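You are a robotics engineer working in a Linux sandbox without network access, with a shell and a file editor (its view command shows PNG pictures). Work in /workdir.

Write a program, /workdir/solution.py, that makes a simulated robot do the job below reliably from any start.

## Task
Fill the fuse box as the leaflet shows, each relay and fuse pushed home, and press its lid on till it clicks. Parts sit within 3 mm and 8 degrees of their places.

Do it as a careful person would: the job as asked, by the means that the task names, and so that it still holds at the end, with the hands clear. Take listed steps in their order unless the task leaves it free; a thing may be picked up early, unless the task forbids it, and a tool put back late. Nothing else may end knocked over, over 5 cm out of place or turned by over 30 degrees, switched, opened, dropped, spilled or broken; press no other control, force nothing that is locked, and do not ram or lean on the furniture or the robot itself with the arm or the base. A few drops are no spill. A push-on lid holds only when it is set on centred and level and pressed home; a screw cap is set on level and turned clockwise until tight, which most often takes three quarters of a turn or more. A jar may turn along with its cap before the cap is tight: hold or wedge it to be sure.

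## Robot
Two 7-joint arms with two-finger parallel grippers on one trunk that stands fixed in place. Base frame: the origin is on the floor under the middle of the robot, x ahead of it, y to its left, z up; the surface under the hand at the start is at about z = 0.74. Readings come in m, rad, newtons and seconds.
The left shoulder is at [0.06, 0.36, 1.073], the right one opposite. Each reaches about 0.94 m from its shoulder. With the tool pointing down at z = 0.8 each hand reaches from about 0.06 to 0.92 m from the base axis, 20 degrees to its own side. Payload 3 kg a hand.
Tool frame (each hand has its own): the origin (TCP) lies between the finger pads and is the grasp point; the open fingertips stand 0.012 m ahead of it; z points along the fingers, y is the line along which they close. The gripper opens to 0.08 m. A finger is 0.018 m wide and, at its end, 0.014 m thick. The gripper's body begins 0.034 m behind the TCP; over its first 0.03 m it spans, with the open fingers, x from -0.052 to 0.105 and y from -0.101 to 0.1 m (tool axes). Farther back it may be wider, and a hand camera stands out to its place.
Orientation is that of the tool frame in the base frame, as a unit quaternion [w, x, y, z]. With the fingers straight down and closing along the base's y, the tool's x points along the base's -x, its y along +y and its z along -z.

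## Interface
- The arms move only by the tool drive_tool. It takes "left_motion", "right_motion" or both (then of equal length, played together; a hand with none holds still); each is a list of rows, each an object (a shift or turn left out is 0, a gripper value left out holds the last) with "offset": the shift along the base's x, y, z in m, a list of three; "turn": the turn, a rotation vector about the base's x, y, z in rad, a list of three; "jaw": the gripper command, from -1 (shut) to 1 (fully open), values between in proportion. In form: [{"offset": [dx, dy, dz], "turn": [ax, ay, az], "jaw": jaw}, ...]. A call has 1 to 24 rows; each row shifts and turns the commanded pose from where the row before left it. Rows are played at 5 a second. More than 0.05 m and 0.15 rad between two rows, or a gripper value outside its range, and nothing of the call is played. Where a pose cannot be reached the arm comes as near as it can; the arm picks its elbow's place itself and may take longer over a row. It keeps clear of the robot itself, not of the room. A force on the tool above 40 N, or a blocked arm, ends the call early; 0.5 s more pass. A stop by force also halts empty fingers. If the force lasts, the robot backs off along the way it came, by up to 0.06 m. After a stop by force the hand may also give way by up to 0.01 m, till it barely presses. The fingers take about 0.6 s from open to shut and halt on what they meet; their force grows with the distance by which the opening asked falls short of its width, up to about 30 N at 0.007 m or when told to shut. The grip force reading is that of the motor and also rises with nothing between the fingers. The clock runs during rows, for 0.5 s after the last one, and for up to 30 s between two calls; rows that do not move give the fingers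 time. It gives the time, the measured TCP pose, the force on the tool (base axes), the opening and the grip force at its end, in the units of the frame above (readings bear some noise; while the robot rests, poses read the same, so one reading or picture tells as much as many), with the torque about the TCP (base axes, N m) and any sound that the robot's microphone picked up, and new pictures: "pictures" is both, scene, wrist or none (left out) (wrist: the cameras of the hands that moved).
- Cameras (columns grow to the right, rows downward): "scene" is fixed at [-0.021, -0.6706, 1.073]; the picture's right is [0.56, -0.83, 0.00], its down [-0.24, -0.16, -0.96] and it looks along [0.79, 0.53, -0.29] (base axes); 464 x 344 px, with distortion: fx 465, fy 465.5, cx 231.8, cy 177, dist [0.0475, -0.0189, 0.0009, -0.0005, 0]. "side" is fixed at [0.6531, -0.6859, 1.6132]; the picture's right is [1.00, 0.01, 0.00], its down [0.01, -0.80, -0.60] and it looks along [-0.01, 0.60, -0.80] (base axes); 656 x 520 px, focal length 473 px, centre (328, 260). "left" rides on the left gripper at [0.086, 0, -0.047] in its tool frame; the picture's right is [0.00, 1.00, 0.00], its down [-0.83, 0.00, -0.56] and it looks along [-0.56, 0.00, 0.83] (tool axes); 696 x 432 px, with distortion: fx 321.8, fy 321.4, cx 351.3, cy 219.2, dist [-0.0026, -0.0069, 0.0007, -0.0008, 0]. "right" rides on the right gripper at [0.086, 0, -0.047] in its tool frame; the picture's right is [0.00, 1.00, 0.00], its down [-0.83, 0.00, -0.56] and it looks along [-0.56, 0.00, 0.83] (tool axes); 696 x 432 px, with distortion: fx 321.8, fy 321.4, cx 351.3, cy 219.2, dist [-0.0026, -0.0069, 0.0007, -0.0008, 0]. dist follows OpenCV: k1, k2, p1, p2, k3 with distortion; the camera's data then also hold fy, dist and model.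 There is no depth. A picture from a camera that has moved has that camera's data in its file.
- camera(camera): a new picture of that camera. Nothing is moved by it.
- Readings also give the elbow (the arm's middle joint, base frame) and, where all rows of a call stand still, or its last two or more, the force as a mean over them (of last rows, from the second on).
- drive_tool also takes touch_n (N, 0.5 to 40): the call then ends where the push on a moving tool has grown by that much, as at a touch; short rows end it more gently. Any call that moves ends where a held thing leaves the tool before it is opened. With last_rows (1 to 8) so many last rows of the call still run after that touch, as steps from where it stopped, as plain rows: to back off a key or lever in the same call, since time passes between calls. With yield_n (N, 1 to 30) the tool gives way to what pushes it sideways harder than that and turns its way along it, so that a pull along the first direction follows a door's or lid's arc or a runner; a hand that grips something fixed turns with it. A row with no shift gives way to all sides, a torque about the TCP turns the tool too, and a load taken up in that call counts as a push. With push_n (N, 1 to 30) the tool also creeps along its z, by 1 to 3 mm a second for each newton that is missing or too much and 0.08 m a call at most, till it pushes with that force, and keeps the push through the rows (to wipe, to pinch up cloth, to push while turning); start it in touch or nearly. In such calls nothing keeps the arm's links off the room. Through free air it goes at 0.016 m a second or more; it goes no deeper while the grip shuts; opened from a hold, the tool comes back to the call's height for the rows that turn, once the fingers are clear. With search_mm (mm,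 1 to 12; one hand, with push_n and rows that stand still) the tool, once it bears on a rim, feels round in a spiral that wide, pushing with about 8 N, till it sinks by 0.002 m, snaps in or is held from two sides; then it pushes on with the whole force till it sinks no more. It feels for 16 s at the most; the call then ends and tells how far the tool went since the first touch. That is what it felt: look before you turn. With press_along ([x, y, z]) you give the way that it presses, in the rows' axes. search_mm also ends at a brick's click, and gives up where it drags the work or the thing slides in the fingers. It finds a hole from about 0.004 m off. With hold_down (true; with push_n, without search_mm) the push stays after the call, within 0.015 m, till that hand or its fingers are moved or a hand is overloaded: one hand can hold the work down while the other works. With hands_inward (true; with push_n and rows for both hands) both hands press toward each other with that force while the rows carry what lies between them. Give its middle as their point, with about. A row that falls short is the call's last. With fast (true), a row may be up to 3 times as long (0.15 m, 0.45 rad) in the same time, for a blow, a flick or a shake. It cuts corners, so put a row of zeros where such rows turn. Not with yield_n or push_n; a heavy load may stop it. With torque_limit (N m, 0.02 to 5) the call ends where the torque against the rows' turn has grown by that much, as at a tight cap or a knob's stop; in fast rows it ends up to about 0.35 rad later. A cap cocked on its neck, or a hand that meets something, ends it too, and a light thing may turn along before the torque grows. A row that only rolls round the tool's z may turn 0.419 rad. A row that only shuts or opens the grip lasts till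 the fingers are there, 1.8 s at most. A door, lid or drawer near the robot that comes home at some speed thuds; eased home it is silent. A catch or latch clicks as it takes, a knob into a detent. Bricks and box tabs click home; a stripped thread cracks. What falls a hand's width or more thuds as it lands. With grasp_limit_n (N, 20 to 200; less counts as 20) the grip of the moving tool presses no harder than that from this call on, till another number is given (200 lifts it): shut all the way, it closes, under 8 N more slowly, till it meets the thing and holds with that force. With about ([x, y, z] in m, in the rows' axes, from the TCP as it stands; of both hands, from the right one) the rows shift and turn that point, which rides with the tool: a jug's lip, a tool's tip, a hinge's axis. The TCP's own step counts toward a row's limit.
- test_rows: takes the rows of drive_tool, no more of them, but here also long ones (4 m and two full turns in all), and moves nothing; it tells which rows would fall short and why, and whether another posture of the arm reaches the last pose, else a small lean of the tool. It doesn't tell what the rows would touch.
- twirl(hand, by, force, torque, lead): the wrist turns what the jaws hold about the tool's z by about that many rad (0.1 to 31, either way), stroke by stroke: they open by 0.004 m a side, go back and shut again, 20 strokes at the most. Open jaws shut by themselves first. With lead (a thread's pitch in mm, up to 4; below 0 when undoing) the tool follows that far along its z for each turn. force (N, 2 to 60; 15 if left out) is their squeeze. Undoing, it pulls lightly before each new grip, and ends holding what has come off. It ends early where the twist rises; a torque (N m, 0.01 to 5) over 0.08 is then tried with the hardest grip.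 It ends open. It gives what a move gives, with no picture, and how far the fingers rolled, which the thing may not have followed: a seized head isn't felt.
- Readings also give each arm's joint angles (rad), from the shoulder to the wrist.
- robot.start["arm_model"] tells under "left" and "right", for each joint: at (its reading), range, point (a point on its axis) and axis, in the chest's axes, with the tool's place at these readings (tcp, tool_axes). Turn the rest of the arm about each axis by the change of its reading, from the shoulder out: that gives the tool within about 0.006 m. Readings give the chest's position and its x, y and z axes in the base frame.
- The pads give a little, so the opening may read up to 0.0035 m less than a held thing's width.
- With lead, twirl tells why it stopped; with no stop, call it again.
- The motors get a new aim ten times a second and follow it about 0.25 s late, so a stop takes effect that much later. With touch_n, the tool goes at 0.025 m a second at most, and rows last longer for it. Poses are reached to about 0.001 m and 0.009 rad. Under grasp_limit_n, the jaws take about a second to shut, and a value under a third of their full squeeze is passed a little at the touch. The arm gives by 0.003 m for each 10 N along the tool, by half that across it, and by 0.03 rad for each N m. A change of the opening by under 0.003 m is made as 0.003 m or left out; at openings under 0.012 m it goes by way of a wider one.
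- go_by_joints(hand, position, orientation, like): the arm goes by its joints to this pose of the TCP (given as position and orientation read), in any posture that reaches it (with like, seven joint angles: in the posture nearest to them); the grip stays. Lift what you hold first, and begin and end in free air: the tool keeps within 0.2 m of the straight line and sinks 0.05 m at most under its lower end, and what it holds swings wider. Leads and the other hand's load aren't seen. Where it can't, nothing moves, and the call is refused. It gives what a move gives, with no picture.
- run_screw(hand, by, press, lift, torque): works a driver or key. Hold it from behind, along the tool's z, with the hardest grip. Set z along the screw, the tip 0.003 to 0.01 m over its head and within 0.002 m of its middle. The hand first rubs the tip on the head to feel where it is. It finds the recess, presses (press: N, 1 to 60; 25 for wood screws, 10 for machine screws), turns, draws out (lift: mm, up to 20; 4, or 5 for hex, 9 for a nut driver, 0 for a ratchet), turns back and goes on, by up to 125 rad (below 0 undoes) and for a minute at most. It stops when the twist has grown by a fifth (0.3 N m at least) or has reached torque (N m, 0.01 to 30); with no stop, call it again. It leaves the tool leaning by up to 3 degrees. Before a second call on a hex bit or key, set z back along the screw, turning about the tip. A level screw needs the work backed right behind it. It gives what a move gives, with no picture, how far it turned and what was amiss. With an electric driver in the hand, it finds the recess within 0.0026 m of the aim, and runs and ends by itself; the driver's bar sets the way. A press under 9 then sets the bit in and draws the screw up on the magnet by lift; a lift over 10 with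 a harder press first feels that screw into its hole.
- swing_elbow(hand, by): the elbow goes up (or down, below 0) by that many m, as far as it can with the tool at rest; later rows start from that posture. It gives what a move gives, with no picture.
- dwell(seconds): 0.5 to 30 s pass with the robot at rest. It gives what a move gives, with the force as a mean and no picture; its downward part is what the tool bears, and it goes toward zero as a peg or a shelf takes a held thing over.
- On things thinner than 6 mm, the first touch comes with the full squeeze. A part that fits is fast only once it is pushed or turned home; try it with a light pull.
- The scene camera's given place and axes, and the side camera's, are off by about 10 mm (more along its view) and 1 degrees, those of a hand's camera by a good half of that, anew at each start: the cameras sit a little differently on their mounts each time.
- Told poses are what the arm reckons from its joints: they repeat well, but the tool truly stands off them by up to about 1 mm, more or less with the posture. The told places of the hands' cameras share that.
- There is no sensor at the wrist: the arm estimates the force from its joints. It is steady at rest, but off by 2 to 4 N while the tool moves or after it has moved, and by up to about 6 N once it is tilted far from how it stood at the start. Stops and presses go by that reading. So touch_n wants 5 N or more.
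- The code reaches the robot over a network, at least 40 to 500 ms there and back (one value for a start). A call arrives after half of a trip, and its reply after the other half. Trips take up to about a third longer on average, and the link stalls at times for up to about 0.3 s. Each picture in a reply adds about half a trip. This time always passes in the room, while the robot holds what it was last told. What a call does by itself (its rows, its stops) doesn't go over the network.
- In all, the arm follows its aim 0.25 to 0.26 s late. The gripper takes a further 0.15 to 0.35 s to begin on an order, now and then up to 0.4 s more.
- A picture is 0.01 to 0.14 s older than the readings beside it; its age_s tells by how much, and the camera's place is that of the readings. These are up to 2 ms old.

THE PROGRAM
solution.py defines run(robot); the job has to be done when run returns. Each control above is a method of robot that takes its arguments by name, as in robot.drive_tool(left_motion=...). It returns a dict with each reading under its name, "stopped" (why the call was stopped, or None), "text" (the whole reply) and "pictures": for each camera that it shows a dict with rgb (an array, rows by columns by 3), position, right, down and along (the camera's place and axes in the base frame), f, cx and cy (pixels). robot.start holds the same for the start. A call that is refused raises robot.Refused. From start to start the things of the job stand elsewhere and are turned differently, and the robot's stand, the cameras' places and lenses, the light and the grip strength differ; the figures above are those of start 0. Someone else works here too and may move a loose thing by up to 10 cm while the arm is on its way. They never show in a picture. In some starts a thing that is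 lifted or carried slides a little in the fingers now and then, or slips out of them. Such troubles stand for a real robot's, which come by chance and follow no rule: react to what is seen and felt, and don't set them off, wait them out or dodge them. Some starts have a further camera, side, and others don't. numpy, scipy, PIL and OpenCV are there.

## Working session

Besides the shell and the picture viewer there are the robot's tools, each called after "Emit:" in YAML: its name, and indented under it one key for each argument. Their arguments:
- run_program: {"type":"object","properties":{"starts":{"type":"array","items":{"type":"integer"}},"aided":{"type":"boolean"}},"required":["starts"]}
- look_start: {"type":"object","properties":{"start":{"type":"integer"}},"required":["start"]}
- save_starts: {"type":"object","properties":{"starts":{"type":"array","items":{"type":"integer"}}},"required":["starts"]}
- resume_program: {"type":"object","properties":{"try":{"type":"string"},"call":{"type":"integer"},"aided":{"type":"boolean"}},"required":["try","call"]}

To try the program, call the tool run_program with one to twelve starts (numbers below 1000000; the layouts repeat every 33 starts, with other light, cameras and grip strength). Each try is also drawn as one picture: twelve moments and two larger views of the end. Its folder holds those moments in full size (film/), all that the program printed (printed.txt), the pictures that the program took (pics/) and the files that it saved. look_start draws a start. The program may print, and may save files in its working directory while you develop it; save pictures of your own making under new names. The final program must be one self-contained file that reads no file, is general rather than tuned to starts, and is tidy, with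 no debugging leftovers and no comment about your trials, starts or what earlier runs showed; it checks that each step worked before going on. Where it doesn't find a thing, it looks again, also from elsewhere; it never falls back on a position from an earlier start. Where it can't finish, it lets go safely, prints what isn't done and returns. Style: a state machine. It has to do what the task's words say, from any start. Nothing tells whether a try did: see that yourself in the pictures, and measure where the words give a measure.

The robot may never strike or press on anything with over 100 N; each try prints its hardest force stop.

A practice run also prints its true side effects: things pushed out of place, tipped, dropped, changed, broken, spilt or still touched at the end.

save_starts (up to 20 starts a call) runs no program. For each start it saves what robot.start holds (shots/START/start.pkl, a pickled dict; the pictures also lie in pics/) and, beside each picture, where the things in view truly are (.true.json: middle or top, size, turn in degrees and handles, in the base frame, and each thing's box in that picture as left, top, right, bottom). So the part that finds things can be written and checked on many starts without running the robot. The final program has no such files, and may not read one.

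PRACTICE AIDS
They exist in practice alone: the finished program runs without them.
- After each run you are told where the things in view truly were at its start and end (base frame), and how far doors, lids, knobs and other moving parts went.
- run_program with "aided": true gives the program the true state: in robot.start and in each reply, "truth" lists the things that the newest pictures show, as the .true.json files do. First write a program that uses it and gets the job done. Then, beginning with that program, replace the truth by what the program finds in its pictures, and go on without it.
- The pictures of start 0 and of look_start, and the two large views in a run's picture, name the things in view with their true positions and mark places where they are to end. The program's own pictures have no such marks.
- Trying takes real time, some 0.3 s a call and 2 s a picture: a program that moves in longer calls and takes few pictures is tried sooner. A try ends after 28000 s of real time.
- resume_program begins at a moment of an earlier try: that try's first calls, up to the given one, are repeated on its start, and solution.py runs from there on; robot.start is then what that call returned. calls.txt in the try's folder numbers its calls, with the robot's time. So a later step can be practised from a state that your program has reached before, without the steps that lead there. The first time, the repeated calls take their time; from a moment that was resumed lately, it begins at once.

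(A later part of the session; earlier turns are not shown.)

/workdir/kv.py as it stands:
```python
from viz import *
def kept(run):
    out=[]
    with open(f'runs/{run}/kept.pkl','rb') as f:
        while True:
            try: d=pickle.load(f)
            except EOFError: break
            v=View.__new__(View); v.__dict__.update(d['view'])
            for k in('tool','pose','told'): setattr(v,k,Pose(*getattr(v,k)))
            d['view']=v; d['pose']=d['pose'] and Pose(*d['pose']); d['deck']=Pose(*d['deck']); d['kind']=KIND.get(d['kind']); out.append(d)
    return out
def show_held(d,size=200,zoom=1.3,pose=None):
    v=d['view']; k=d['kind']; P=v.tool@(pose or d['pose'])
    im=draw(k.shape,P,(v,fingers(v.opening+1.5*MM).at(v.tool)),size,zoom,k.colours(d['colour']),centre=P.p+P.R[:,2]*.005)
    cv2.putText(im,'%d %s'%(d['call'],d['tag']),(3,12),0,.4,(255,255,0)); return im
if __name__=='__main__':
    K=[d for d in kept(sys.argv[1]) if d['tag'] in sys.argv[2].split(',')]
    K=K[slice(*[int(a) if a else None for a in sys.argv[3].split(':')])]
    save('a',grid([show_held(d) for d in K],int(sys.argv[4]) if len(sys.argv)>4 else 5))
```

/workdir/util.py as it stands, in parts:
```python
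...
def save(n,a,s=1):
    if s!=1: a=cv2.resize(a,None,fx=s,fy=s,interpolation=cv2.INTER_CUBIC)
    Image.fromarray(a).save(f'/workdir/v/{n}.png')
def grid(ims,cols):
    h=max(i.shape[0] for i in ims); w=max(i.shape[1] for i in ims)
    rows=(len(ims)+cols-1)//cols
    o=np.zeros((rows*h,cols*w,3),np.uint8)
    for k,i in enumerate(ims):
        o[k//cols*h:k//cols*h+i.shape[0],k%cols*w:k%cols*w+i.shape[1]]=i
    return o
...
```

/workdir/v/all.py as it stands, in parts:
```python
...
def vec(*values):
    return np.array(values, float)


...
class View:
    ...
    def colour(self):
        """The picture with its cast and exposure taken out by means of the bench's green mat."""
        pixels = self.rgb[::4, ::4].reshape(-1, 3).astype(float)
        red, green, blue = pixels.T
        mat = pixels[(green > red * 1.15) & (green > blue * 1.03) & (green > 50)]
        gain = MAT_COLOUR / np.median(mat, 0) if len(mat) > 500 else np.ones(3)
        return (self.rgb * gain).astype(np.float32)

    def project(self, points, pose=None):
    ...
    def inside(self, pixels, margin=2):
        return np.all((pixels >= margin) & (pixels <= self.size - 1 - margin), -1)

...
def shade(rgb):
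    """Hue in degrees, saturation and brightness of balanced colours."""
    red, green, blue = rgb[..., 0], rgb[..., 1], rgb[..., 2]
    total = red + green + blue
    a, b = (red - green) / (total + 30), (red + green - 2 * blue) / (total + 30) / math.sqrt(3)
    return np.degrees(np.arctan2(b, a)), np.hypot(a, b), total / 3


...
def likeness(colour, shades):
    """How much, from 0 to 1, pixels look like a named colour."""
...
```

Emit:
run_program:
  starts: [0,10,19,20,21,22,23,24,25,26,27,29]

```text
start 0: the program ran to its end; ended at 1874 s after 910 calls; force stops 0; side effects: none; picture: runs/017_start0/film.png
truly, at the start (base frame, m): square relay middle [0.673, 0.345, 0.754], turned -75.0 degrees; square relay middle [0.764, -0.128, 0.754], turned -171.0 degrees; square relay middle [0.738, 0.312, 0.754], turned 67.0 degrees; square relay middle [0.785, 0.008, 0.754], turned -113.0 degrees; narrow relay middle [0.786, 0.143, 0.748], turned -112.0 degrees; narrow relay middle [0.492, -0.003, 0.748], turned 152.0 degrees; narrow relay middle [0.696, 0.102, 0.752], turned -165.0 degrees; cartridge fuse middle [0.438, -0.225, 0.746], turned -131.0 degrees; cartridge fuse middle [0.503, -0.127, 0.746], turned 102.0 degrees; cartridge fuse middle [0.507, -0.22, 0.746], turned 65.0 degrees; cartridge fuse middle [0.755, -0.386, 0.746], turned -73.0 degrees; cartridge fuse middle [0.547, -0.311, 0.746], turned -68.0 degrees; maxi fuse middle [0.731, -0.467, 0.744], turned -91.0 degrees; maxi fuse middle [0.781, -0.201, 0.744], turned -99.0 degrees; maxi fuse middle [0.624, -0.206, 0.747], turned 90.0 degrees; maxi fuse middle [0.658, -0.46, 0.744], turned 88.0 degrees
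truly, at the end (base frame, m): square relay middle [0.679, -0.078, 0.798], turned 180.0 degrees; square relay middle [0.679, -0.024, 0.798], turned 180.0 degrees; square relay middle [0.679, 0.03, 0.798], turned 180.0 degrees; square relay middle [0.679, -0.132, 0.798], turned -180.0 degrees; narrow relay middle [0.635, 0.044, 0.798], turned 0.0 degrees; narrow relay middle [0.635, 0.015, 0.798], turned 0.0 degrees; narrow relay middle [0.635, -0.014, 0.798], turned 180.0 degrees; cartridge fuse middle [0.635, -0.047, 0.795], turned -180.0 degrees; cartridge fuse middle [0.635, -0.147, 0.795], turned 180.0 degrees; cartridge fuse middle [0.635, -0.097, 0.795], turned 180.0 degrees; cartridge fuse middle [0.635, -0.122, 0.795], turned -180.0 degrees; cartridge fuse middle [0.635, -0.072, 0.795], turned 180.0 degrees; maxi fuse middle [0.591, 0.039, 0.794], turned -180.0 degrees; maxi fuse middle [0.591, 0.003, 0.794], turned -180.0 degrees; maxi fuse middle [0.591, -0.105, 0.794], turned -180.0 degrees; maxi fuse middle [0.591, -0.069, 0.794], turned -180.0 degrees
All parts are pushed home and the lid is on.
seated 18 snaps 19 clock 1873.5 real 2416 INT PUT_DOWN 58 slip; INT PICK 385 slip; DRAG None True [-90.0 -6.0] [-89.0 -6.0] 20; LID True [-0.100 -0.200 -0.900]

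start 10: the program ran to its end; ended at 1631 s after 943 calls; force stops 1, the hardest at 40 N; side effects: none; picture: runs/017_start10/film.png
truly, at the start (base frame, m): square relay middle [0.659, 0.331, 0.754], turned -114.0 degrees; square relay middle [0.801, 0.058, 0.754], turned -78.0 degrees; square relay middle [0.836, -0.137, 0.754], turned 51.0 degrees; square relay middle [0.496, 0.043, 0.754], turned 94.0 degrees; narrow relay middle [0.516, 0.248, 0.748], turned -48.0 degrees; narrow relay middle [0.653, 0.103, 0.75], turned -104.0 degrees; narrow relay middle [0.818, 0.229, 0.748], turned 62.0 degrees; cartridge fuse middle [0.583, -0.139, 0.746], turned -58.0 degrees; cartridge fuse middle [0.546, 0.0, 0.746], turned -100.0 degrees; cartridge fuse middle [0.597, -0.352, 0.746], turned 122.0 degrees; cartridge fuse middle [0.69, -0.491, 0.746], turned 56.0 degrees; cartridge fuse middle [0.599, -0.406, 0.746], turned 127.0 degrees; maxi fuse middle [0.49, -0.092, 0.744], turned -62.0 degrees; maxi fuse middle [0.664, -0.199, 0.749], turned -90.0 degrees; maxi fuse middle [0.765, -0.415, 0.744], turned -113.0 degrees; maxi fuse middle [0.825, -0.021, 0.744], turned -53.0 degrees
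truly, at the end (base frame, m): square relay middle [0.729, 0.031, 0.798], turned -180.0 degrees; square relay middle [0.729, -0.131, 0.798], turned -180.0 degrees; square relay middle [0.729, -0.077, 0.798], turned -180.0 degrees; square relay middle [0.729, -0.023, 0.798], turned 180.0 degrees; narrow relay middle [0.685, 0.045, 0.798], turned 0.0 degrees; narrow relay middle [0.685, 0.015, 0.798], turned 180.0 degrees; narrow relay middle [0.685, -0.013, 0.798], turned 0.0 degrees; cartridge fuse middle [0.685, -0.121, 0.796], turned 180.0 degrees; cartridge fuse middle [0.685, -0.146, 0.795], turned 180.0 degrees; cartridge fuse middle [0.685, -0.096, 0.795], turned -179.0 degrees; cartridge fuse middle [0.685, -0.047, 0.796], turned -180.0 degrees; cartridge fuse middle [0.685, -0.071, 0.795], turned -180.0 degrees; maxi fuse middle [0.641, 0.039, 0.794], turned -180.0 degrees; maxi fuse middle [0.641, 0.004, 0.794], turned -180.0 degrees; maxi fuse middle [0.641, -0.033, 0.794], turned -180.0 degrees; maxi fuse middle [0.641, -0.069, 0.794], turned -180.0 degrees
All parts are pushed home and the lid is on.
seated 18 snaps 19 clock 1631.5 real 2143 DRAG max True [0.0 180.0] [-1.000 177.0] 27; DRAG None True [-60.0 -80.0] [-59.0 -77.0] 24; LIDMOVED 877; LIDMOVED 886; LIDMOVED 895; LID True [0.200 -0.800 -1.8]

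start 19: the program ran to its end; ended at 1574 s after 897 calls; force stops 0; side effects: none; picture: runs/017_start19/film.png
truly, at the start (base frame, m): square relay middle [0.441, -0.105, 0.754], turned -82.0 degrees; square relay middle [0.726, 0.098, 0.754], turned 37.0 degrees; square relay middle [0.496, 0.175, 0.754], turned 111.0 degrees; square relay middle [0.721, 0.169, 0.754], turned -46.0 degrees; narrow relay middle [0.434, 0.207, 0.748], turned 164.0 degrees; narrow relay middle [0.52, 0.311, 0.748], turned 88.0 degrees; narrow relay middle [0.38, 0.028, 0.748], turned 42.0 degrees; cartridge fuse middle [0.649, -0.202, 0.747], turned -82.0 degrees; cartridge fuse middle [0.71, -0.067, 0.746], turned -25.0 degrees; cartridge fuse middle [0.462, -0.415, 0.746], turned 101.0 degrees; cartridge fuse middle [0.722, -0.295, 0.746], turned 82.0 degrees; cartridge fuse middle [0.777, -0.275, 0.746], turned -126.0 degrees; maxi fuse middle [0.409, -0.324, 0.744], turned -154.0 degrees; maxi fuse middle [0.357, -0.237, 0.744], turned -137.0 degrees; maxi fuse middle [0.701, -0.014, 0.744], turned 85.0 degrees; maxi fuse middle [0.704, -0.355, 0.744], turned 81.0 degrees
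truly, at the end (base frame, m): square relay middle [0.628, 0.031, 0.798], turned -180.0 degrees; square relay middle [0.628, -0.023, 0.798], turned 180.0 degrees; square relay middle [0.629, -0.077, 0.798], turned 180.0 degrees; square relay middle [0.628, -0.131, 0.798], turned -180.0 degrees; narrow relay middle [0.584, -0.013, 0.798], turned 0.0 degrees; narrow relay middle [0.584, 0.016, 0.798], turned 1.0 degrees; narrow relay middle [0.584, 0.044, 0.798], turned 0.0 degrees; cartridge fuse middle [0.584, -0.121, 0.795], turned 180.0 degrees; cartridge fuse middle [0.584, -0.146, 0.795], turned -180.0 degrees; cartridge fuse middle [0.584, -0.096, 0.796], turned 180.0 degrees; cartridge fuse middle [0.584, -0.047, 0.796], turned 180.0 degrees; cartridge fuse middle [0.584, -0.072, 0.796], turned 180.0 degrees; maxi fuse middle [0.54, 0.04, 0.794], turned 180.0 degrees; maxi fuse middle [0.54, 0.004, 0.795], turned 180.0 degrees; maxi fuse middle [0.54, -0.105, 0.794], turned 180.0 degrees; maxi fuse middle [0.54, -0.068, 0.794], turned 180.0 degrees
All parts are pushed home and the lid is on.
seated 18 snaps 19 clock 1573.5 real 2084 EMPTY 706; LID True [-0.800 -0.500 -1.400]

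start 20: the program ran to its end; ended at 2423 s after 1152 calls; force stops 1, the hardest at 40 N; side effects: none; picture: runs/017_start20/film.png
truly, at the start (base frame, m): square relay middle [0.455, 0.46, 0.754], turned 51.0 degrees; square relay middle [0.451, 0.165, 0.754], turned 45.0 degrees; square relay middle [0.693, 0.188, 0.758], turned 4.0 degrees; square relay middle [0.658, 0.261, 0.762], turned -173.0 degrees; narrow relay middle [0.737, 0.271, 0.748], turned 161.0 degrees; narrow relay middle [0.549, 0.505, 0.748], turned -122.0 degrees; narrow relay middle [0.5, 0.257, 0.748], turned 138.0 degrees; cartridge fuse middle [0.729, 0.125, 0.746], turned 153.0 degrees; cartridge fuse middle [0.767, 0.171, 0.746], turned -101.0 degrees; cartridge fuse middle [0.74, -0.009, 0.746], turned -40.0 degrees; cartridge fuse middle [0.424, 0.092, 0.746], turned -65.0 degrees; cartridge fuse middle [0.706, 0.07, 0.746], turned -87.0 degrees; maxi fuse middle [0.466, -0.211, 0.744], turned 24.0 degrees; maxi fuse middle [0.762, -0.081, 0.744], turned 37.0 degrees; maxi fuse middle [0.617, -0.335, 0.744], turned 117.0 degrees; maxi fuse middle [0.602, -0.054, 0.749], turned -96.0 degrees
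truly, at the end (base frame, m): square relay middle [0.629, 0.181, 0.798], turned -1.0 degrees; square relay middle [0.629, 0.127, 0.798], turned 180.0 degrees; square relay middle [0.629, 0.073, 0.798], turned 180.0 degrees; square relay middle [0.629, 0.019, 0.798], turned 180.0 degrees; narrow relay middle [0.585, 0.195, 0.798], turned 0.0 degrees; narrow relay middle [0.585, 0.166, 0.798], turned 180.0 degrees; narrow relay middle [0.585, 0.137, 0.798], turned 0.0 degrees; cartridge fuse middle [0.585, 0.104, 0.796], turned 179.0 degrees; cartridge fuse middle [0.585, 0.079, 0.796], turned 180.0 degrees; cartridge fuse middle [0.585, 0.028, 0.796], turned 180.0 degrees; cartridge fuse middle [0.584, 0.004, 0.795], turned -180.0 degrees; maxi fuse middle [0.541, 0.19, 0.794], turned 180.0 degrees; maxi fuse middle [0.541, 0.154, 0.794], turned 0.0 degrees; maxi fuse middle [0.541, 0.046, 0.794], turned 0.0 degrees; maxi fuse middle [0.541, 0.082, 0.794], turned 180.0 degrees; maxi fuse middle [0.541, 0.118, 0.794], turned 180.0 degrees
All parts are pushed home and the lid is on.
seated 18 snaps 19 clock 2423.2 real 2887 INT INSERT 71 slip; INT PUT_DOWN 272 slip; INT HAND_OVER 427 slip; INT INSERT 459 slip; INT HAND_OVER 623 slip; MISS 771 red max 11.8; SLID 813; INT INSERT 827 slip; INT INSERT 1007 slip; FOUND 1015 False [('green', 'max', 0.63, [461, 50, 750], [0.0, 0.0, -1.0])]; LID True [0.0 0.400 -1.7]

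start 21: the program ran to its end; ended at 1941 s after 1124 calls; force stops 0; side effects: none; picture: runs/017_start21/film.png
truly, at the start (base frame, m): square relay middle [0.836, 0.291, 0.754], turned 49.0 degrees; square relay middle [0.552, -0.121, 0.754], turned 80.0 degrees; square relay middle [0.526, 0.022, 0.754], turned 99.0 degrees; square relay middle [0.841, 0.041, 0.754], turned 151.0 degrees; narrow relay middle [0.656, 0.052, 0.752], turned -159.0 degrees; narrow relay middle [0.502, 0.109, 0.748], turned -63.0 degrees; narrow relay middle [0.85, -0.026, 0.748], turned 117.0 degrees; cartridge fuse middle [0.815, -0.209, 0.746], turned 86.0 degrees; cartridge fuse middle [0.606, -0.255, 0.746], turned 55.0 degrees; cartridge fuse middle [0.519, -0.414, 0.746], turned -70.0 degrees; cartridge fuse middle [0.797, -0.27, 0.746], turned -67.0 degrees; cartridge fuse middle [0.561, -0.318, 0.746], turned 2.0 degrees; maxi fuse middle [0.502, -0.182, 0.744], turned -93.0 degrees; maxi fuse middle [0.755, -0.507, 0.744], turned -91.0 degrees; maxi fuse middle [0.566, -0.252, 0.744], turned -18.0 degrees; maxi fuse middle [0.862, -0.153, 0.744], turned 172.0 degrees
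truly, at the end (base frame, m): square relay middle [0.729, -0.128, 0.798], turned 180.0 degrees; square relay middle [0.729, -0.073, 0.798], turned -90.0 degrees; square relay middle [0.729, -0.02, 0.798], turned -180.0 degrees; square relay middle [0.728, -0.182, 0.798], turned -180.0 degrees; narrow relay middle [0.684, -0.064, 0.798], turned -180.0 degrees; narrow relay middle [0.685, -0.035, 0.798], turned 0.0 degrees; narrow relay middle [0.685, -0.006, 0.798], turned -180.0 degrees; cartridge fuse middle [0.684, -0.172, 0.796], turned -180.0 degrees; cartridge fuse middle [0.684, -0.197, 0.796], turned 180.0 degrees; cartridge fuse middle [0.684, -0.147, 0.796], turned -180.0 degrees; cartridge fuse middle [0.684, -0.097, 0.795], turned -180.0 degrees; cartridge fuse middle [0.684, -0.122, 0.796], turned -180.0 degrees; maxi fuse middle [0.641, -0.011, 0.794], turned 180.0 degrees; maxi fuse middle [0.64, -0.047, 0.794], turned 180.0 degrees; maxi fuse middle [0.64, -0.082, 0.794], turned 0.0 degrees; maxi fuse middle [0.64, -0.119, 0.794], turned 180.0 degrees
All parts are pushed home and the lid is on.
seated 18 snaps 19 clock 1941.4 real 2448 DRAG car True [0.0 -20.0] [-0.0 -19.0] 20; INT PUT_DOWN 104 slip; INT PICK 123 slip; UNSEEN 170; INT INSERT 404 the hand is empty; FOUND 413 False []; INT HAND_OVER 458 slip; INT INSERT 836 slip; INT DRAG 1057 short; DRAG None True [-90.0 -5.0] [-88.0 -3.0] 22; LID True [-0.200 -0.700 3.6]

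start 22: the program ran to its end; ended at 1628 s after 968 calls; force stops 0; side effects: none; picture: runs/017_start22/film.png
truly, at the start (base frame, m): square relay middle [0.492, 0.304, 0.754], turned 77.0 degrees; square relay middle [0.567, 0.384, 0.754], turned 130.0 degrees; square relay middle [0.82, 0.211, 0.754], turned 77.0 degrees; square relay middle [0.843, 0.109, 0.754], turned 16.0 degrees; narrow relay middle [0.816, 0.413, 0.748], turned 78.0 degrees; narrow relay middle [0.55, 0.278, 0.748], turned -25.0 degrees; narrow relay middle [0.81, 0.468, 0.748], turned 156.0 degrees; cartridge fuse middle [0.576, -0.135, 0.746], turned -43.0 degrees; cartridge fuse middle [0.84, 0.001, 0.746], turned 67.0 degrees; cartridge fuse middle [0.574, -0.078, 0.747], turned 178.0 degrees; cartridge fuse middle [0.792, -0.034, 0.746], turned 39.0 degrees; cartridge fuse middle [0.842, 0.049, 0.746], turned -175.0 degrees; maxi fuse middle [0.844, -0.078, 0.744], turned 178.0 degrees; maxi fuse middle [0.583, 0.022, 0.747], turned 163.0 degrees; maxi fuse middle [0.523, 0.05, 0.744], turned 9.0 degrees; maxi fuse middle [0.765, -0.38, 0.744], turned 125.0 degrees
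truly, at the end (base frame, m): square relay middle [0.729, 0.13, 0.798], turned -180.0 degrees; square relay middle [0.729, 0.076, 0.798], turned -180.0 degrees; square relay middle [0.729, 0.022, 0.798], turned 180.0 degrees; square relay middle [0.729, -0.032, 0.798], turned 180.0 degrees; narrow relay middle [0.685, 0.144, 0.798], turned 180.0 degrees; narrow relay middle [0.685, 0.115, 0.798], turned 0.0 degrees; narrow relay middle [0.685, 0.086, 0.798], turned 0.0 degrees; cartridge fuse middle [0.685, 0.053, 0.796], turned -180.0 degrees; cartridge fuse middle [0.685, -0.047, 0.796], turned 180.0 degrees; cartridge fuse middle [0.685, 0.003, 0.795], turned 180.0 degrees; cartridge fuse middle [0.685, -0.022, 0.795], turned 180.0 degrees; cartridge fuse middle [0.685, 0.028, 0.796], turned -180.0 degrees; maxi fuse middle [0.641, 0.139, 0.794], turned -180.0 degrees; maxi fuse middle [0.641, 0.103, 0.794], turned -180.0 degrees; maxi fuse middle [0.641, 0.067, 0.794], turned -180.0 degrees; maxi fuse middle [0.641, 0.031, 0.794], turned -180.0 degrees
All parts are pushed home and the lid is on.
seated 18 snaps 19 clock 1628.3 real 2185 DRAG car True [0.0 -65.0] [1.000 -64.0] 21; DRAG None True [-110.0 -7.0] [-106.0 -6.0] 22; LID True [-0.200 -1.200 -1.400]

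start 23: the program ran to its end; ended at 1594 s after 931 calls; force stops 0; side effects: none; picture: runs/017_start23/film.png
truly, at the start (base frame, m): square relay middle [0.576, 0.41, 0.755], turned 90.0 degrees; square relay middle [0.749, 0.223, 0.754], turned -158.0 degrees; square relay middle [0.711, 0.334, 0.754], turned 89.0 degrees; square relay middle [0.326, 0.119, 0.754], turned -135.0 degrees; narrow relay middle [0.703, 0.279, 0.748], turned -8.0 degrees; narrow relay middle [0.711, 0.431, 0.748], turned 84.0 degrees; narrow relay middle [0.733, 0.086, 0.748], turned -43.0 degrees; cartridge fuse middle [0.618, -0.342, 0.746], turned -95.0 degrees; cartridge fuse middle [0.476, -0.213, 0.746], turned 57.0 degrees; cartridge fuse middle [0.443, -0.309, 0.746], turned 136.0 degrees; cartridge fuse middle [0.57, -0.385, 0.746], turned 27.0 degrees; cartridge fuse middle [0.723, 0.031, 0.746], turned 24.0 degrees; maxi fuse middle [0.465, 0.047, 0.744], turned 6.0 degrees; maxi fuse middle [0.39, -0.062, 0.744], turned -9.0 degrees; maxi fuse middle [0.572, -0.106, 0.747], turned 90.0 degrees; maxi fuse middle [0.426, -0.142, 0.744], turned -80.0 degrees
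truly, at the end (base frame, m): square relay middle [0.629, 0.022, 0.798], turned 180.0 degrees; square relay middle [0.628, -0.032, 0.798], turned 180.0 degrees; square relay middle [0.629, 0.13, 0.798], turned 180.0 degrees; square relay middle [0.629, 0.076, 0.798], turned 180.0 degrees; narrow relay middle [0.585, 0.145, 0.798], turned 0.0 degrees; narrow relay middle [0.585, 0.116, 0.798], turned 0.0 degrees; narrow relay middle [0.585, 0.087, 0.798], turned 0.0 degrees; cartridge fuse middle [0.585, 0.053, 0.796], turned 180.0 degrees; cartridge fuse middle [0.585, 0.029, 0.796], turned 180.0 degrees; cartridge fuse middle [0.585, 0.004, 0.796], turned -180.0 degrees; cartridge fuse middle [0.585, -0.021, 0.795], turned 180.0 degrees; cartridge fuse middle [0.584, -0.047, 0.796], turned 180.0 degrees; maxi fuse middle [0.541, 0.14, 0.794], turned 180.0 degrees; maxi fuse middle [0.541, 0.104, 0.794], turned 180.0 degrees; maxi fuse middle [0.541, -0.004, 0.794], turned 180.0 degrees; maxi fuse middle [0.541, 0.032, 0.794], turned 180.0 degrees
All parts are pushed home and the lid is on.
seated 18 snaps 19 clock 1593.9 real 2139 PRESS True 1.8; INT PUT_DOWN 305 slip; INT INSERT 682 slip; INT HAND_OVER 808 slip; INT TAKE_LID 881 slip; LID True [-0.200 0.900 -1.8]

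start 24: the program ran to its end; ended at 1997 s after 931 calls; force stops 3, the hardest at 40 N; side effects: none; picture: runs/017_start24/film.png
truly, at the start (base frame, m): square relay middle [0.808, -0.143, 0.754], turned -134.0 degrees; square relay middle [0.516, 0.019, 0.754], turned 103.0 degrees; square relay middle [0.82, -0.002, 0.754], turned -176.0 degrees; square relay middle [0.447, 0.075, 0.754], turned -38.0 degrees; narrow relay middle [0.477, 0.239, 0.748], turned 63.0 degrees; narrow relay middle [0.743, 0.081, 0.748], turned -154.0 degrees; narrow relay middle [0.747, 0.213, 0.748], turned 145.0 degrees; cartridge fuse middle [0.778, -0.056, 0.746], turned -3.0 degrees; cartridge fuse middle [0.744, -0.3, 0.746], turned 126.0 degrees; cartridge fuse middle [0.654, -0.253, 0.748], turned 90.0 degrees; cartridge fuse middle [0.45, -0.294, 0.746], turned 9.0 degrees; cartridge fuse middle [0.506, -0.16, 0.746], turned 161.0 degrees; maxi fuse middle [0.815, -0.217, 0.744], turned 33.0 degrees; maxi fuse middle [0.621, -0.518, 0.744], turned -64.0 degrees; maxi fuse middle [0.446, -0.175, 0.744], turned -113.0 degrees; maxi fuse middle [0.528, -0.281, 0.744], turned -28.0 degrees
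truly, at the end (base frame, m): square relay middle [0.68, -0.127, 0.798], turned -180.0 degrees; square relay middle [0.68, -0.181, 0.798], turned 180.0 degrees; square relay middle [0.68, -0.019, 0.798], turned -179.0 degrees; square relay middle [0.68, -0.073, 0.798], turned -180.0 degrees; narrow relay middle [0.636, -0.063, 0.798], turned 0.0 degrees; narrow relay middle [0.636, -0.035, 0.798], turned 180.0 degrees; narrow relay middle [0.636, -0.005, 0.798], turned 0.0 degrees; cartridge fuse middle [0.636, -0.171, 0.795], turned 180.0 degrees; cartridge fuse middle [0.636, -0.196, 0.795], turned 180.0 degrees; cartridge fuse middle [0.635, -0.146, 0.796], turned -180.0 degrees; cartridge fuse middle [0.636, -0.096, 0.795], turned -180.0 degrees; cartridge fuse middle [0.636, -0.121, 0.795], turned -180.0 degrees; maxi fuse middle [0.591, -0.01, 0.794], turned -180.0 degrees; maxi fuse middle [0.592, -0.046, 0.794], turned -180.0 degrees; maxi fuse middle [0.592, -0.082, 0.794], turned -180.0 degrees; maxi fuse middle [0.592, -0.118, 0.794], turned -180.0 degrees
All parts are pushed home and the lid is on.
seated 18 snaps 19 clock 1996.3 real 2425 DRAG car True [95.0 0.0] [11.0 0.0] 20; DRAG car True [95.0 0.0] [54.0 -0.0] 21; EMPTY 355; DRAG None True [-90.0 -1.000] [-88.0 0.0] 21; LID True [0.400 -0.700 -1.5]

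start 25: the program ran to its end; ended at 1747 s after 1020 calls; force stops 0; side effects: none; picture: runs/017_start25/film.png
truly, at the start (base frame, m): square relay middle [0.505, 0.152, 0.754], turned 3.0 degrees; square relay middle [0.795, 0.162, 0.754], turned 72.0 degrees; square relay middle [0.515, 0.233, 0.754], turned -82.0 degrees; square relay middle [0.79, 0.029, 0.754], turned 78.0 degrees; narrow relay middle [0.606, 0.098, 0.752], turned -90.0 degrees; narrow relay middle [0.604, 0.394, 0.748], turned -130.0 degrees; narrow relay middle [0.73, 0.158, 0.748], turned 77.0 degrees; cartridge fuse middle [0.678, -0.43, 0.746], turned -120.0 degrees; cartridge fuse middle [0.76, -0.058, 0.746], turned 129.0 degrees; cartridge fuse middle [0.503, -0.18, 0.746], turned 148.0 degrees; cartridge fuse middle [0.569, -0.222, 0.746], turned -87.0 degrees; cartridge fuse middle [0.48, -0.359, 0.746], turned -21.0 degrees; maxi fuse middle [0.537, -0.287, 0.744], turned 137.0 degrees; maxi fuse middle [0.8, -0.047, 0.744], turned -58.0 degrees; maxi fuse middle [0.767, -0.154, 0.744], turned -69.0 degrees; maxi fuse middle [0.627, -0.404, 0.747], turned -90.0 degrees
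truly, at the end (base frame, m): square relay middle [0.679, -0.077, 0.798], turned 180.0 degrees; square relay middle [0.679, -0.023, 0.798], turned -180.0 degrees; square relay middle [0.679, 0.031, 0.798], turned -180.0 degrees; square relay middle [0.679, -0.131, 0.798], turned -180.0 degrees; narrow relay middle [0.635, -0.013, 0.798], turned 0.0 degrees; narrow relay middle [0.635, 0.016, 0.798], turned 180.0 degrees; narrow relay middle [0.634, 0.045, 0.798], turned 0.0 degrees; cartridge fuse middle [0.635, -0.046, 0.796], turned -180.0 degrees; cartridge fuse middle [0.635, -0.146, 0.795], turned 180.0 degrees; cartridge fuse middle [0.635, -0.096, 0.795], turned -180.0 degrees; cartridge fuse middle [0.635, -0.121, 0.796], turned -179.0 degrees; cartridge fuse middle [0.635, -0.071, 0.795], turned -180.0 degrees; maxi fuse middle [0.59, 0.04, 0.794], turned -180.0 degrees; maxi fuse middle [0.591, 0.004, 0.794], turned -180.0 degrees; maxi fuse middle [0.591, -0.104, 0.794], turned -180.0 degrees; maxi fuse middle [0.591, -0.068, 0.794], turned -180.0 degrees
seated 17 snaps 17 clock 1746.8 real 2252 DRAG car True [0.0 20.0] [0.0 19.0] 20; EMPTY 344; REFUSED it found no way there; nothing moved; DRAG car True [-17.0 10.0] [-16.0 10.0] 20; FOUND 930 False []; FOUND 966 True []; FOUND 1002 True []; Traceback (most recent call last):
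  File "solution.py", line 2166, in run
    try: job.run()
         ~~~~~~~^^
  File "solution.py", line 1592, in run
    checkpoint(self, state)  #dev
    ~~~~~~~~~~^^^^^^^^^^^^^
  File "solution.py", line 2162, in checkpoint
    if job.given_up or job.tries['recover']>10: raise RuntimeError('dev abort')
                                                ^^^^^^^^^^^^^^^^^^^^^^^^^^^^^^^
RuntimeError: dev abort

start 26: the program ran to its end; ended at 1590 s after 935 calls; force stops 0; side effects: none; picture: runs/017_start26/film.png
truly, at the start (base frame, m): square relay middle [0.446, 0.306, 0.754], turned 18.0 degrees; square relay middle [0.826, 0.268, 0.754], turned -167.0 degrees; square relay middle [0.765, 0.299, 0.754], turned 104.0 degrees; square relay middle [0.463, 0.159, 0.754], turned -24.0 degrees; narrow relay middle [0.829, 0.147, 0.748], turned 14.0 degrees; narrow relay middle [0.742, 0.438, 0.748], turned -94.0 degrees; narrow relay middle [0.528, 0.286, 0.748], turned 176.0 degrees; cartridge fuse middle [0.836, 0.059, 0.746], turned 68.0 degrees; cartridge fuse middle [0.801, -0.026, 0.746], turned -83.0 degrees; cartridge fuse middle [0.777, 0.135, 0.746], turned 123.0 degrees; cartridge fuse middle [0.755, 0.013, 0.746], turned -79.0 degrees; cartridge fuse middle [0.498, 0.101, 0.746], turned 90.0 degrees; maxi fuse middle [0.706, -0.257, 0.748], turned -22.0 degrees; maxi fuse middle [0.473, -0.16, 0.744], turned -119.0 degrees; maxi fuse middle [0.589, -0.301, 0.744], turned -59.0 degrees; maxi fuse middle [0.678, -0.31, 0.744], turned 155.0 degrees
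truly, at the end (base frame, m): square relay middle [0.68, 0.073, 0.798], turned -180.0 degrees; square relay middle [0.68, 0.019, 0.798], turned 180.0 degrees; square relay middle [0.68, 0.181, 0.798], turned -180.0 degrees; square relay middle [0.68, 0.127, 0.798], turned -180.0 degrees; narrow relay middle [0.636, 0.137, 0.798], turned 0.0 degrees; narrow relay middle [0.636, 0.166, 0.798], turned -180.0 degrees; narrow relay middle [0.636, 0.195, 0.798], turned 180.0 degrees; cartridge fuse middle [0.636, 0.029, 0.796], turned 180.0 degrees; cartridge fuse middle [0.636, 0.004, 0.796], turned -180.0 degrees; cartridge fuse middle [0.636, 0.054, 0.796], turned 180.0 degrees; cartridge fuse middle [0.636, 0.104, 0.796], turned 180.0 degrees; cartridge fuse middle [0.636, 0.079, 0.796], turned 180.0 degrees; maxi fuse middle [0.592, 0.19, 0.794], turned 180.0 degrees; maxi fuse middle [0.592, 0.154, 0.794], turned 180.0 degrees; maxi fuse middle [0.592, 0.118, 0.794], turned 180.0 degrees; maxi fuse middle [0.592, 0.082, 0.794], turned 180.0 degrees
All parts are pushed home and the lid is on.
seated 18 snaps 19 clock 1590.0 real 2196 INT HAND_OVER 277 slip; FOUND 285 False [('brown', 'nar', 0.66, [471, 241, 749], [0.0, 1.0, 0.0])]; LID True [-0.200 -0.300 -3.9]

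start 27: the program ran to its end; ended at 1751 s after 849 calls; force stops 1, the hardest at 40 N; side effects: none; picture: runs/017_start27/film.png
truly, at the start (base frame, m): square relay middle [0.398, 0.228, 0.754], turned -146.0 degrees; square relay middle [0.695, 0.089, 0.754], turned 110.0 degrees; square relay middle [0.497, 0.06, 0.758], turned 64.0 degrees; square relay middle [0.427, 0.003, 0.754], turned -153.0 degrees; narrow relay middle [0.709, 0.229, 0.748], turned -90.0 degrees; narrow relay middle [0.422, 0.293, 0.748], turned 159.0 degrees; narrow relay middle [0.624, 0.346, 0.748], turned 159.0 degrees; cartridge fuse middle [0.489, -0.271, 0.746], turned -19.0 degrees; cartridge fuse middle [0.566, -0.518, 0.746], turned 91.0 degrees; cartridge fuse middle [0.728, -0.028, 0.746], turned -20.0 degrees; cartridge fuse middle [0.4, -0.281, 0.746], turned -54.0 degrees; cartridge fuse middle [0.706, -0.31, 0.746], turned 45.0 degrees; maxi fuse middle [0.392, -0.189, 0.744], turned 90.0 degrees; maxi fuse middle [0.457, -0.465, 0.744], turned -162.0 degrees; maxi fuse middle [0.693, -0.498, 0.744], turned 25.0 degrees; maxi fuse middle [0.72, -0.133, 0.744], turned 163.0 degrees
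truly, at the end (base frame, m): square relay middle [0.629, -0.02, 0.798], turned -180.0 degrees; square relay middle [0.629, -0.182, 0.798], turned 180.0 degrees; square relay middle [0.63, -0.128, 0.798], turned -180.0 degrees; square relay middle [0.629, -0.074, 0.798], turned 180.0 degrees; narrow relay middle [0.585, -0.006, 0.798], turned 0.0 degrees; narrow relay middle [0.585, -0.035, 0.798], turned 0.0 degrees; narrow relay middle [0.585, -0.064, 0.798], turned 180.0 degrees; cartridge fuse middle [0.585, -0.171, 0.796], turned 180.0 degrees; cartridge fuse middle [0.585, -0.122, 0.796], turned -180.0 degrees; cartridge fuse middle [0.585, -0.147, 0.796], turned 179.0 degrees; cartridge fuse middle [0.585, -0.097, 0.796], turned -180.0 degrees; cartridge fuse middle [0.585, -0.197, 0.796], turned 180.0 degrees; maxi fuse middle [0.541, -0.011, 0.794], turned 180.0 degrees; maxi fuse middle [0.541, -0.047, 0.794], turned 180.0 degrees; maxi fuse middle [0.541, -0.155, 0.794], turned 180.0 degrees; maxi fuse middle [0.541, -0.119, 0.794], turned 180.0 degrees
All parts are pushed home and the lid is on.
seated 18 snaps 19 clock 1750.7 real 2273 EMPTY 136; LID True [0.300 -1.000 -0.900]

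start 29: the program ran to its end; ended at 1972 s after 955 calls; force stops 0; side effects: none; picture: runs/017_start29/film.png
truly, at the start (base frame, m): square relay middle [0.47, 0.209, 0.754], turned -177.0 degrees; square relay middle [0.41, 0.378, 0.754], turned -57.0 degrees; square relay middle [0.74, 0.392, 0.754], turned 84.0 degrees; square relay middle [0.711, 0.09, 0.754], turned -62.0 degrees; narrow relay middle [0.681, 0.252, 0.748], turned 35.0 degrees; narrow relay middle [0.395, 0.046, 0.748], turned -23.0 degrees; narrow relay middle [0.746, 0.331, 0.748], turned -24.0 degrees; cartridge fuse middle [0.742, -0.022, 0.746], turned 45.0 degrees; cartridge fuse middle [0.501, -0.263, 0.746], turned -121.0 degrees; cartridge fuse middle [0.462, -0.337, 0.746], turned 156.0 degrees; cartridge fuse middle [0.403, -0.13, 0.746], turned -117.0 degrees; cartridge fuse middle [0.576, -0.307, 0.748], turned -80.0 degrees; maxi fuse middle [0.814, -0.104, 0.744], turned -117.0 degrees; maxi fuse middle [0.428, -0.203, 0.744], turned -124.0 degrees; maxi fuse middle [0.449, 0.085, 0.744], turned -166.0 degrees; maxi fuse middle [0.424, -0.043, 0.744], turned -151.0 degrees
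truly, at the end (base frame, m): square relay middle [0.629, 0.131, 0.798], turned 180.0 degrees; square relay middle [0.629, -0.031, 0.798], turned -90.0 degrees; square relay middle [0.629, 0.023, 0.798], turned 180.0 degrees; square relay middle [0.629, 0.077, 0.798], turned 0.0 degrees; narrow relay middle [0.585, 0.087, 0.798], turned 0.0 degrees; narrow relay middle [0.585, 0.117, 0.798], turned 0.0 degrees; narrow relay middle [0.585, 0.146, 0.798], turned 0.0 degrees; cartridge fuse middle [0.585, -0.021, 0.795], turned 180.0 degrees; cartridge fuse middle [0.585, 0.029, 0.796], turned 180.0 degrees; cartridge fuse middle [0.585, 0.004, 0.795], turned 180.0 degrees; cartridge fuse middle [0.585, 0.054, 0.796], turned -180.0 degrees; cartridge fuse middle [0.585, -0.046, 0.795], turned 0.0 degrees; maxi fuse middle [0.541, 0.14, 0.794], turned -180.0 degrees; maxi fuse middle [0.541, 0.104, 0.794], turned -180.0 degrees; maxi fuse middle [0.541, 0.068, 0.794], turned -180.0 degrees; maxi fuse middle [0.541, 0.032, 0.794], turned -180.0 degrees
All parts are pushed home and the lid is on.
seated 18 snaps 19 clock 1972.0 real 2522 UNSEEN 49; INT HAND_OVER 113 slip; INT PICK 248 slip; UNSEEN 342; INT HAND_OVER 602 slip; SLID 834; LID True [0.0 0.300 1.7]
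```

```bash
cd /workdir && grep -n -E "^parts|^FOUND|^== SEARCH|^== CHOOSE.*orange|^EMPTY|^REFUSED|^put" runs/017_start25/log.txt | cut -c1-170 | tail -22; cat viz.py | head -40; ls runs/017_start25/pics | tail -5
```

```text
807:== SEARCH 1106.1 pink cartridge fuse (socket at 0, -71 mm)
811:FOUND 631 False [('pink', 'car', 0.89, [441, -303, 747], [1.0, 0.0, 0.0])]
964:put [0.440 -0.030 0.759] [0.845 0.530 0.500] None
967:== SEARCH 1317.4 yellow maxi fuse (socket at -44, 54 mm)
972:FOUND 752 False [('yellow', 'max', 0.92, [442, -29, 745], [1.0, 0.0, 0.0])]
1070:put [0.440 -0.300 0.754] [0.419 0.023 4.0] stopped in row 5 (right hand): the force on the tool changed by as much as was asked; the commanded pose now lies on the r
1073:== SEARCH 1454.8 blue maxi fuse (socket at -44, -18 mm)
1077:FOUND 830 False [('blue', 'max', 0.95, [441, -297, 745], [1.0, 0.0, 0.0])]
1137:put [0.440 -0.180 0.754] [0.559 -0.211 -0.105] None
1140:== SEARCH 1541.8 green maxi fuse (socket at -44, -54 mm)
1144:FOUND 880 False [('green', 'max', 0.85, [436, -173, 745], [1.0, 0.0, 0.0])]
1205:put [0.440 -0.150 0.755] [0.713 0.095 0.300] None
1208:== SEARCH 1628.6 orange maxi fuse (socket at -44, -90 mm)
1212:FOUND 930 False []
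1213:== CHOOSE 1636.7 orange maxi fuse (socket at -44, -90 mm)
1214:== SEARCH 1636.7 orange maxi fuse (socket at -44, -90 mm)
1235:FOUND 966 True []
1236:== CHOOSE 1689.2 orange maxi fuse (socket at -44, -90 mm)
1237:== SEARCH 1689.2 orange maxi fuse (socket at -44, -90 mm)
1258:FOUND 1002 True []
1259:== CHOOSE 1746.8 orange maxi fuse (socket at -44, -90 mm)
1260:== CHOOSE 1746.8 orange maxi fuse (socket at -44, -90 mm)
from data import *
def draw(shape,pose,sight,size=120,zoom=2,colours=None,centre=None,gamma=.6):
    v=sight[0]
    c=v.project(pose.of(shape.blocks.centres[0]) if centre is None else centre)
    M=np.array([[-zoom,0,zoom*c[0]+size*zoom/2],[0,-zoom,zoom*c[1]+size*zoom/2]])
    im=cv2.warpAffine((255*(np.clip(v.colour,0,255)/255)**gamma).astype(np.uint8),M,(int(size*zoom),)*2,flags=cv2.INTER_CUBIC)
    C=Contour(shape,colours or ['red']*len(shape.blocks),pose,*sight)
    for p,r in zip(C.pixels,C.rim):
        q=M@np.r_[p,1]; cv2.circle(im,(int(q[0]*8),int(q[1]*8)),8,(255,0,255) if r else (255,255,255),-1,cv2.LINE_AA,3)
    return im
KIND={k.name:k for k in (SQUARE,NARROW,CARTRIDGE,MAXI)}
969_left.png
980_left.json
980_left.png
991_right.json
991_right.png
```

View /workdir/runs/017_start25/film.png

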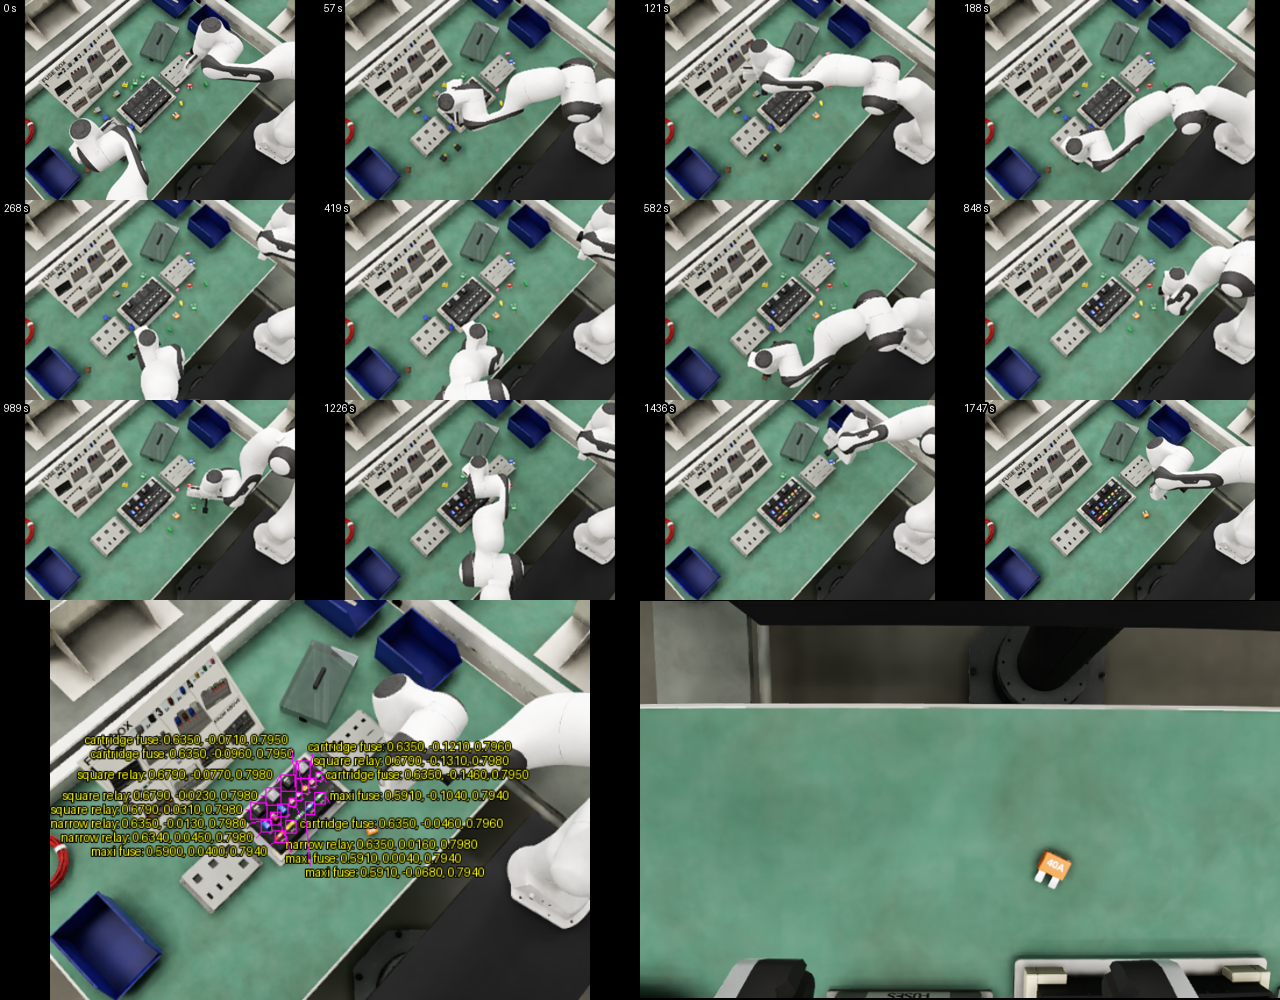

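```bash
cd /workdir && export OMP_NUM_THREADS=1 OPENBLAS_NUM_THREADS=1; cat > t23.py <<'E'
from kv import *
K=[d for d in kept('017_start25') if d['tag']=='search'][-19:]
ims=[]
for d in K:
    v=d['view']; px=v.project(vec(.44,-.15,.749))
    if v.inside(px,25):
        x,y=px.astype(int); c=v.rgb[y-25:y+25,x-25:x+25]; ims.append(cv2.resize(c,None,fx=4,fy=4,interpolation=cv2.INTER_CUBIC))
        c2=v.colour[y-25:y+25,x-25:x+25]; m=(c[...,0].astype(int)-c[...,2]>50)
        print(d['call'],np.median(c[m],0),np.median(c2[m],0),np.round(shade(np.median(c2[m],0)),2),likeness('orange',shade(c2[m])).mean(),m.sum(),(v.colour/np.maximum(v.rgb,1))[100,100])
save('a',grid(ims,5))
E
python t23.py
```

```text
966 [251.  192.5 114. ] [195.222 155.949  94.136] [ 67.34   0.21 148.44] 0.21025948 684 [0.778 0.81  0.826]
1002 [nan nan nan] [nan nan nan] [nan nan nan] nan 0 [0.848 0.883 0.932]
1002 [249. 185. 106.] [191.89  149.873  90.266] [ 65.71   0.22 144.01] 0.27186573 785 [0.771 0.81  0.852]
1002 [234. 151.  49.] [200.571 135.161  46.443] [ 64.99   0.38 127.39] 0.6289207 1085 [0.857 0.895 0.948]
1002 [238. 181. 112.] [196.    156.541 101.733] [ 65.37   0.2  151.42] 0.21504197 704 [0.824 0.865 0.908]
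1002 [253. 213. 145.] [186.421 164.241 113.705] [ 72.69   0.15 154.79] 0.16302063 950 [0.737 0.771 0.784]
1002 [237. 157.  52.] [203.143 137.644  47.233] [ 65.27   0.37 129.34] 0.6002807 848 [0.857 0.877 0.908]
1002 [245. 169.  74.] [197.885 141.386  63.512] [ 65.25   0.31 134.26] 0.4988693 841 [0.808 0.837 0.858]
1002 [244.  183.  108.5] [198.99  156.16   93.861] [ 66.1    0.22 149.67] 0.2474072 680 [0.816 0.853 0.865]
numpy/_core/fromnumeric.py:3860: RuntimeWarning: Mean of empty slice.
  return _methods._mean(a, axis=axis, dtype=dtype,
numpy/_core/_methods.py:136: RuntimeWarning: invalid value encountered in divide
  ret = um.true_divide(
/workdir/t23.py:9: RuntimeWarning: Mean of empty slice.
  print(d['call'],np.median(c[m],0),np.median(c2[m],0),np.round(shade(np.median(c2[m],0)),2),likeness('orange',shade(c2[m])).mean(),m.sum(),(v.colour/np.maximum(v.rgb,1))[100,100])
numpy/_core/_methods.py:144: RuntimeWarning: invalid value encountered in divide
  ret = ret.dtype.type(ret / rcount)
```

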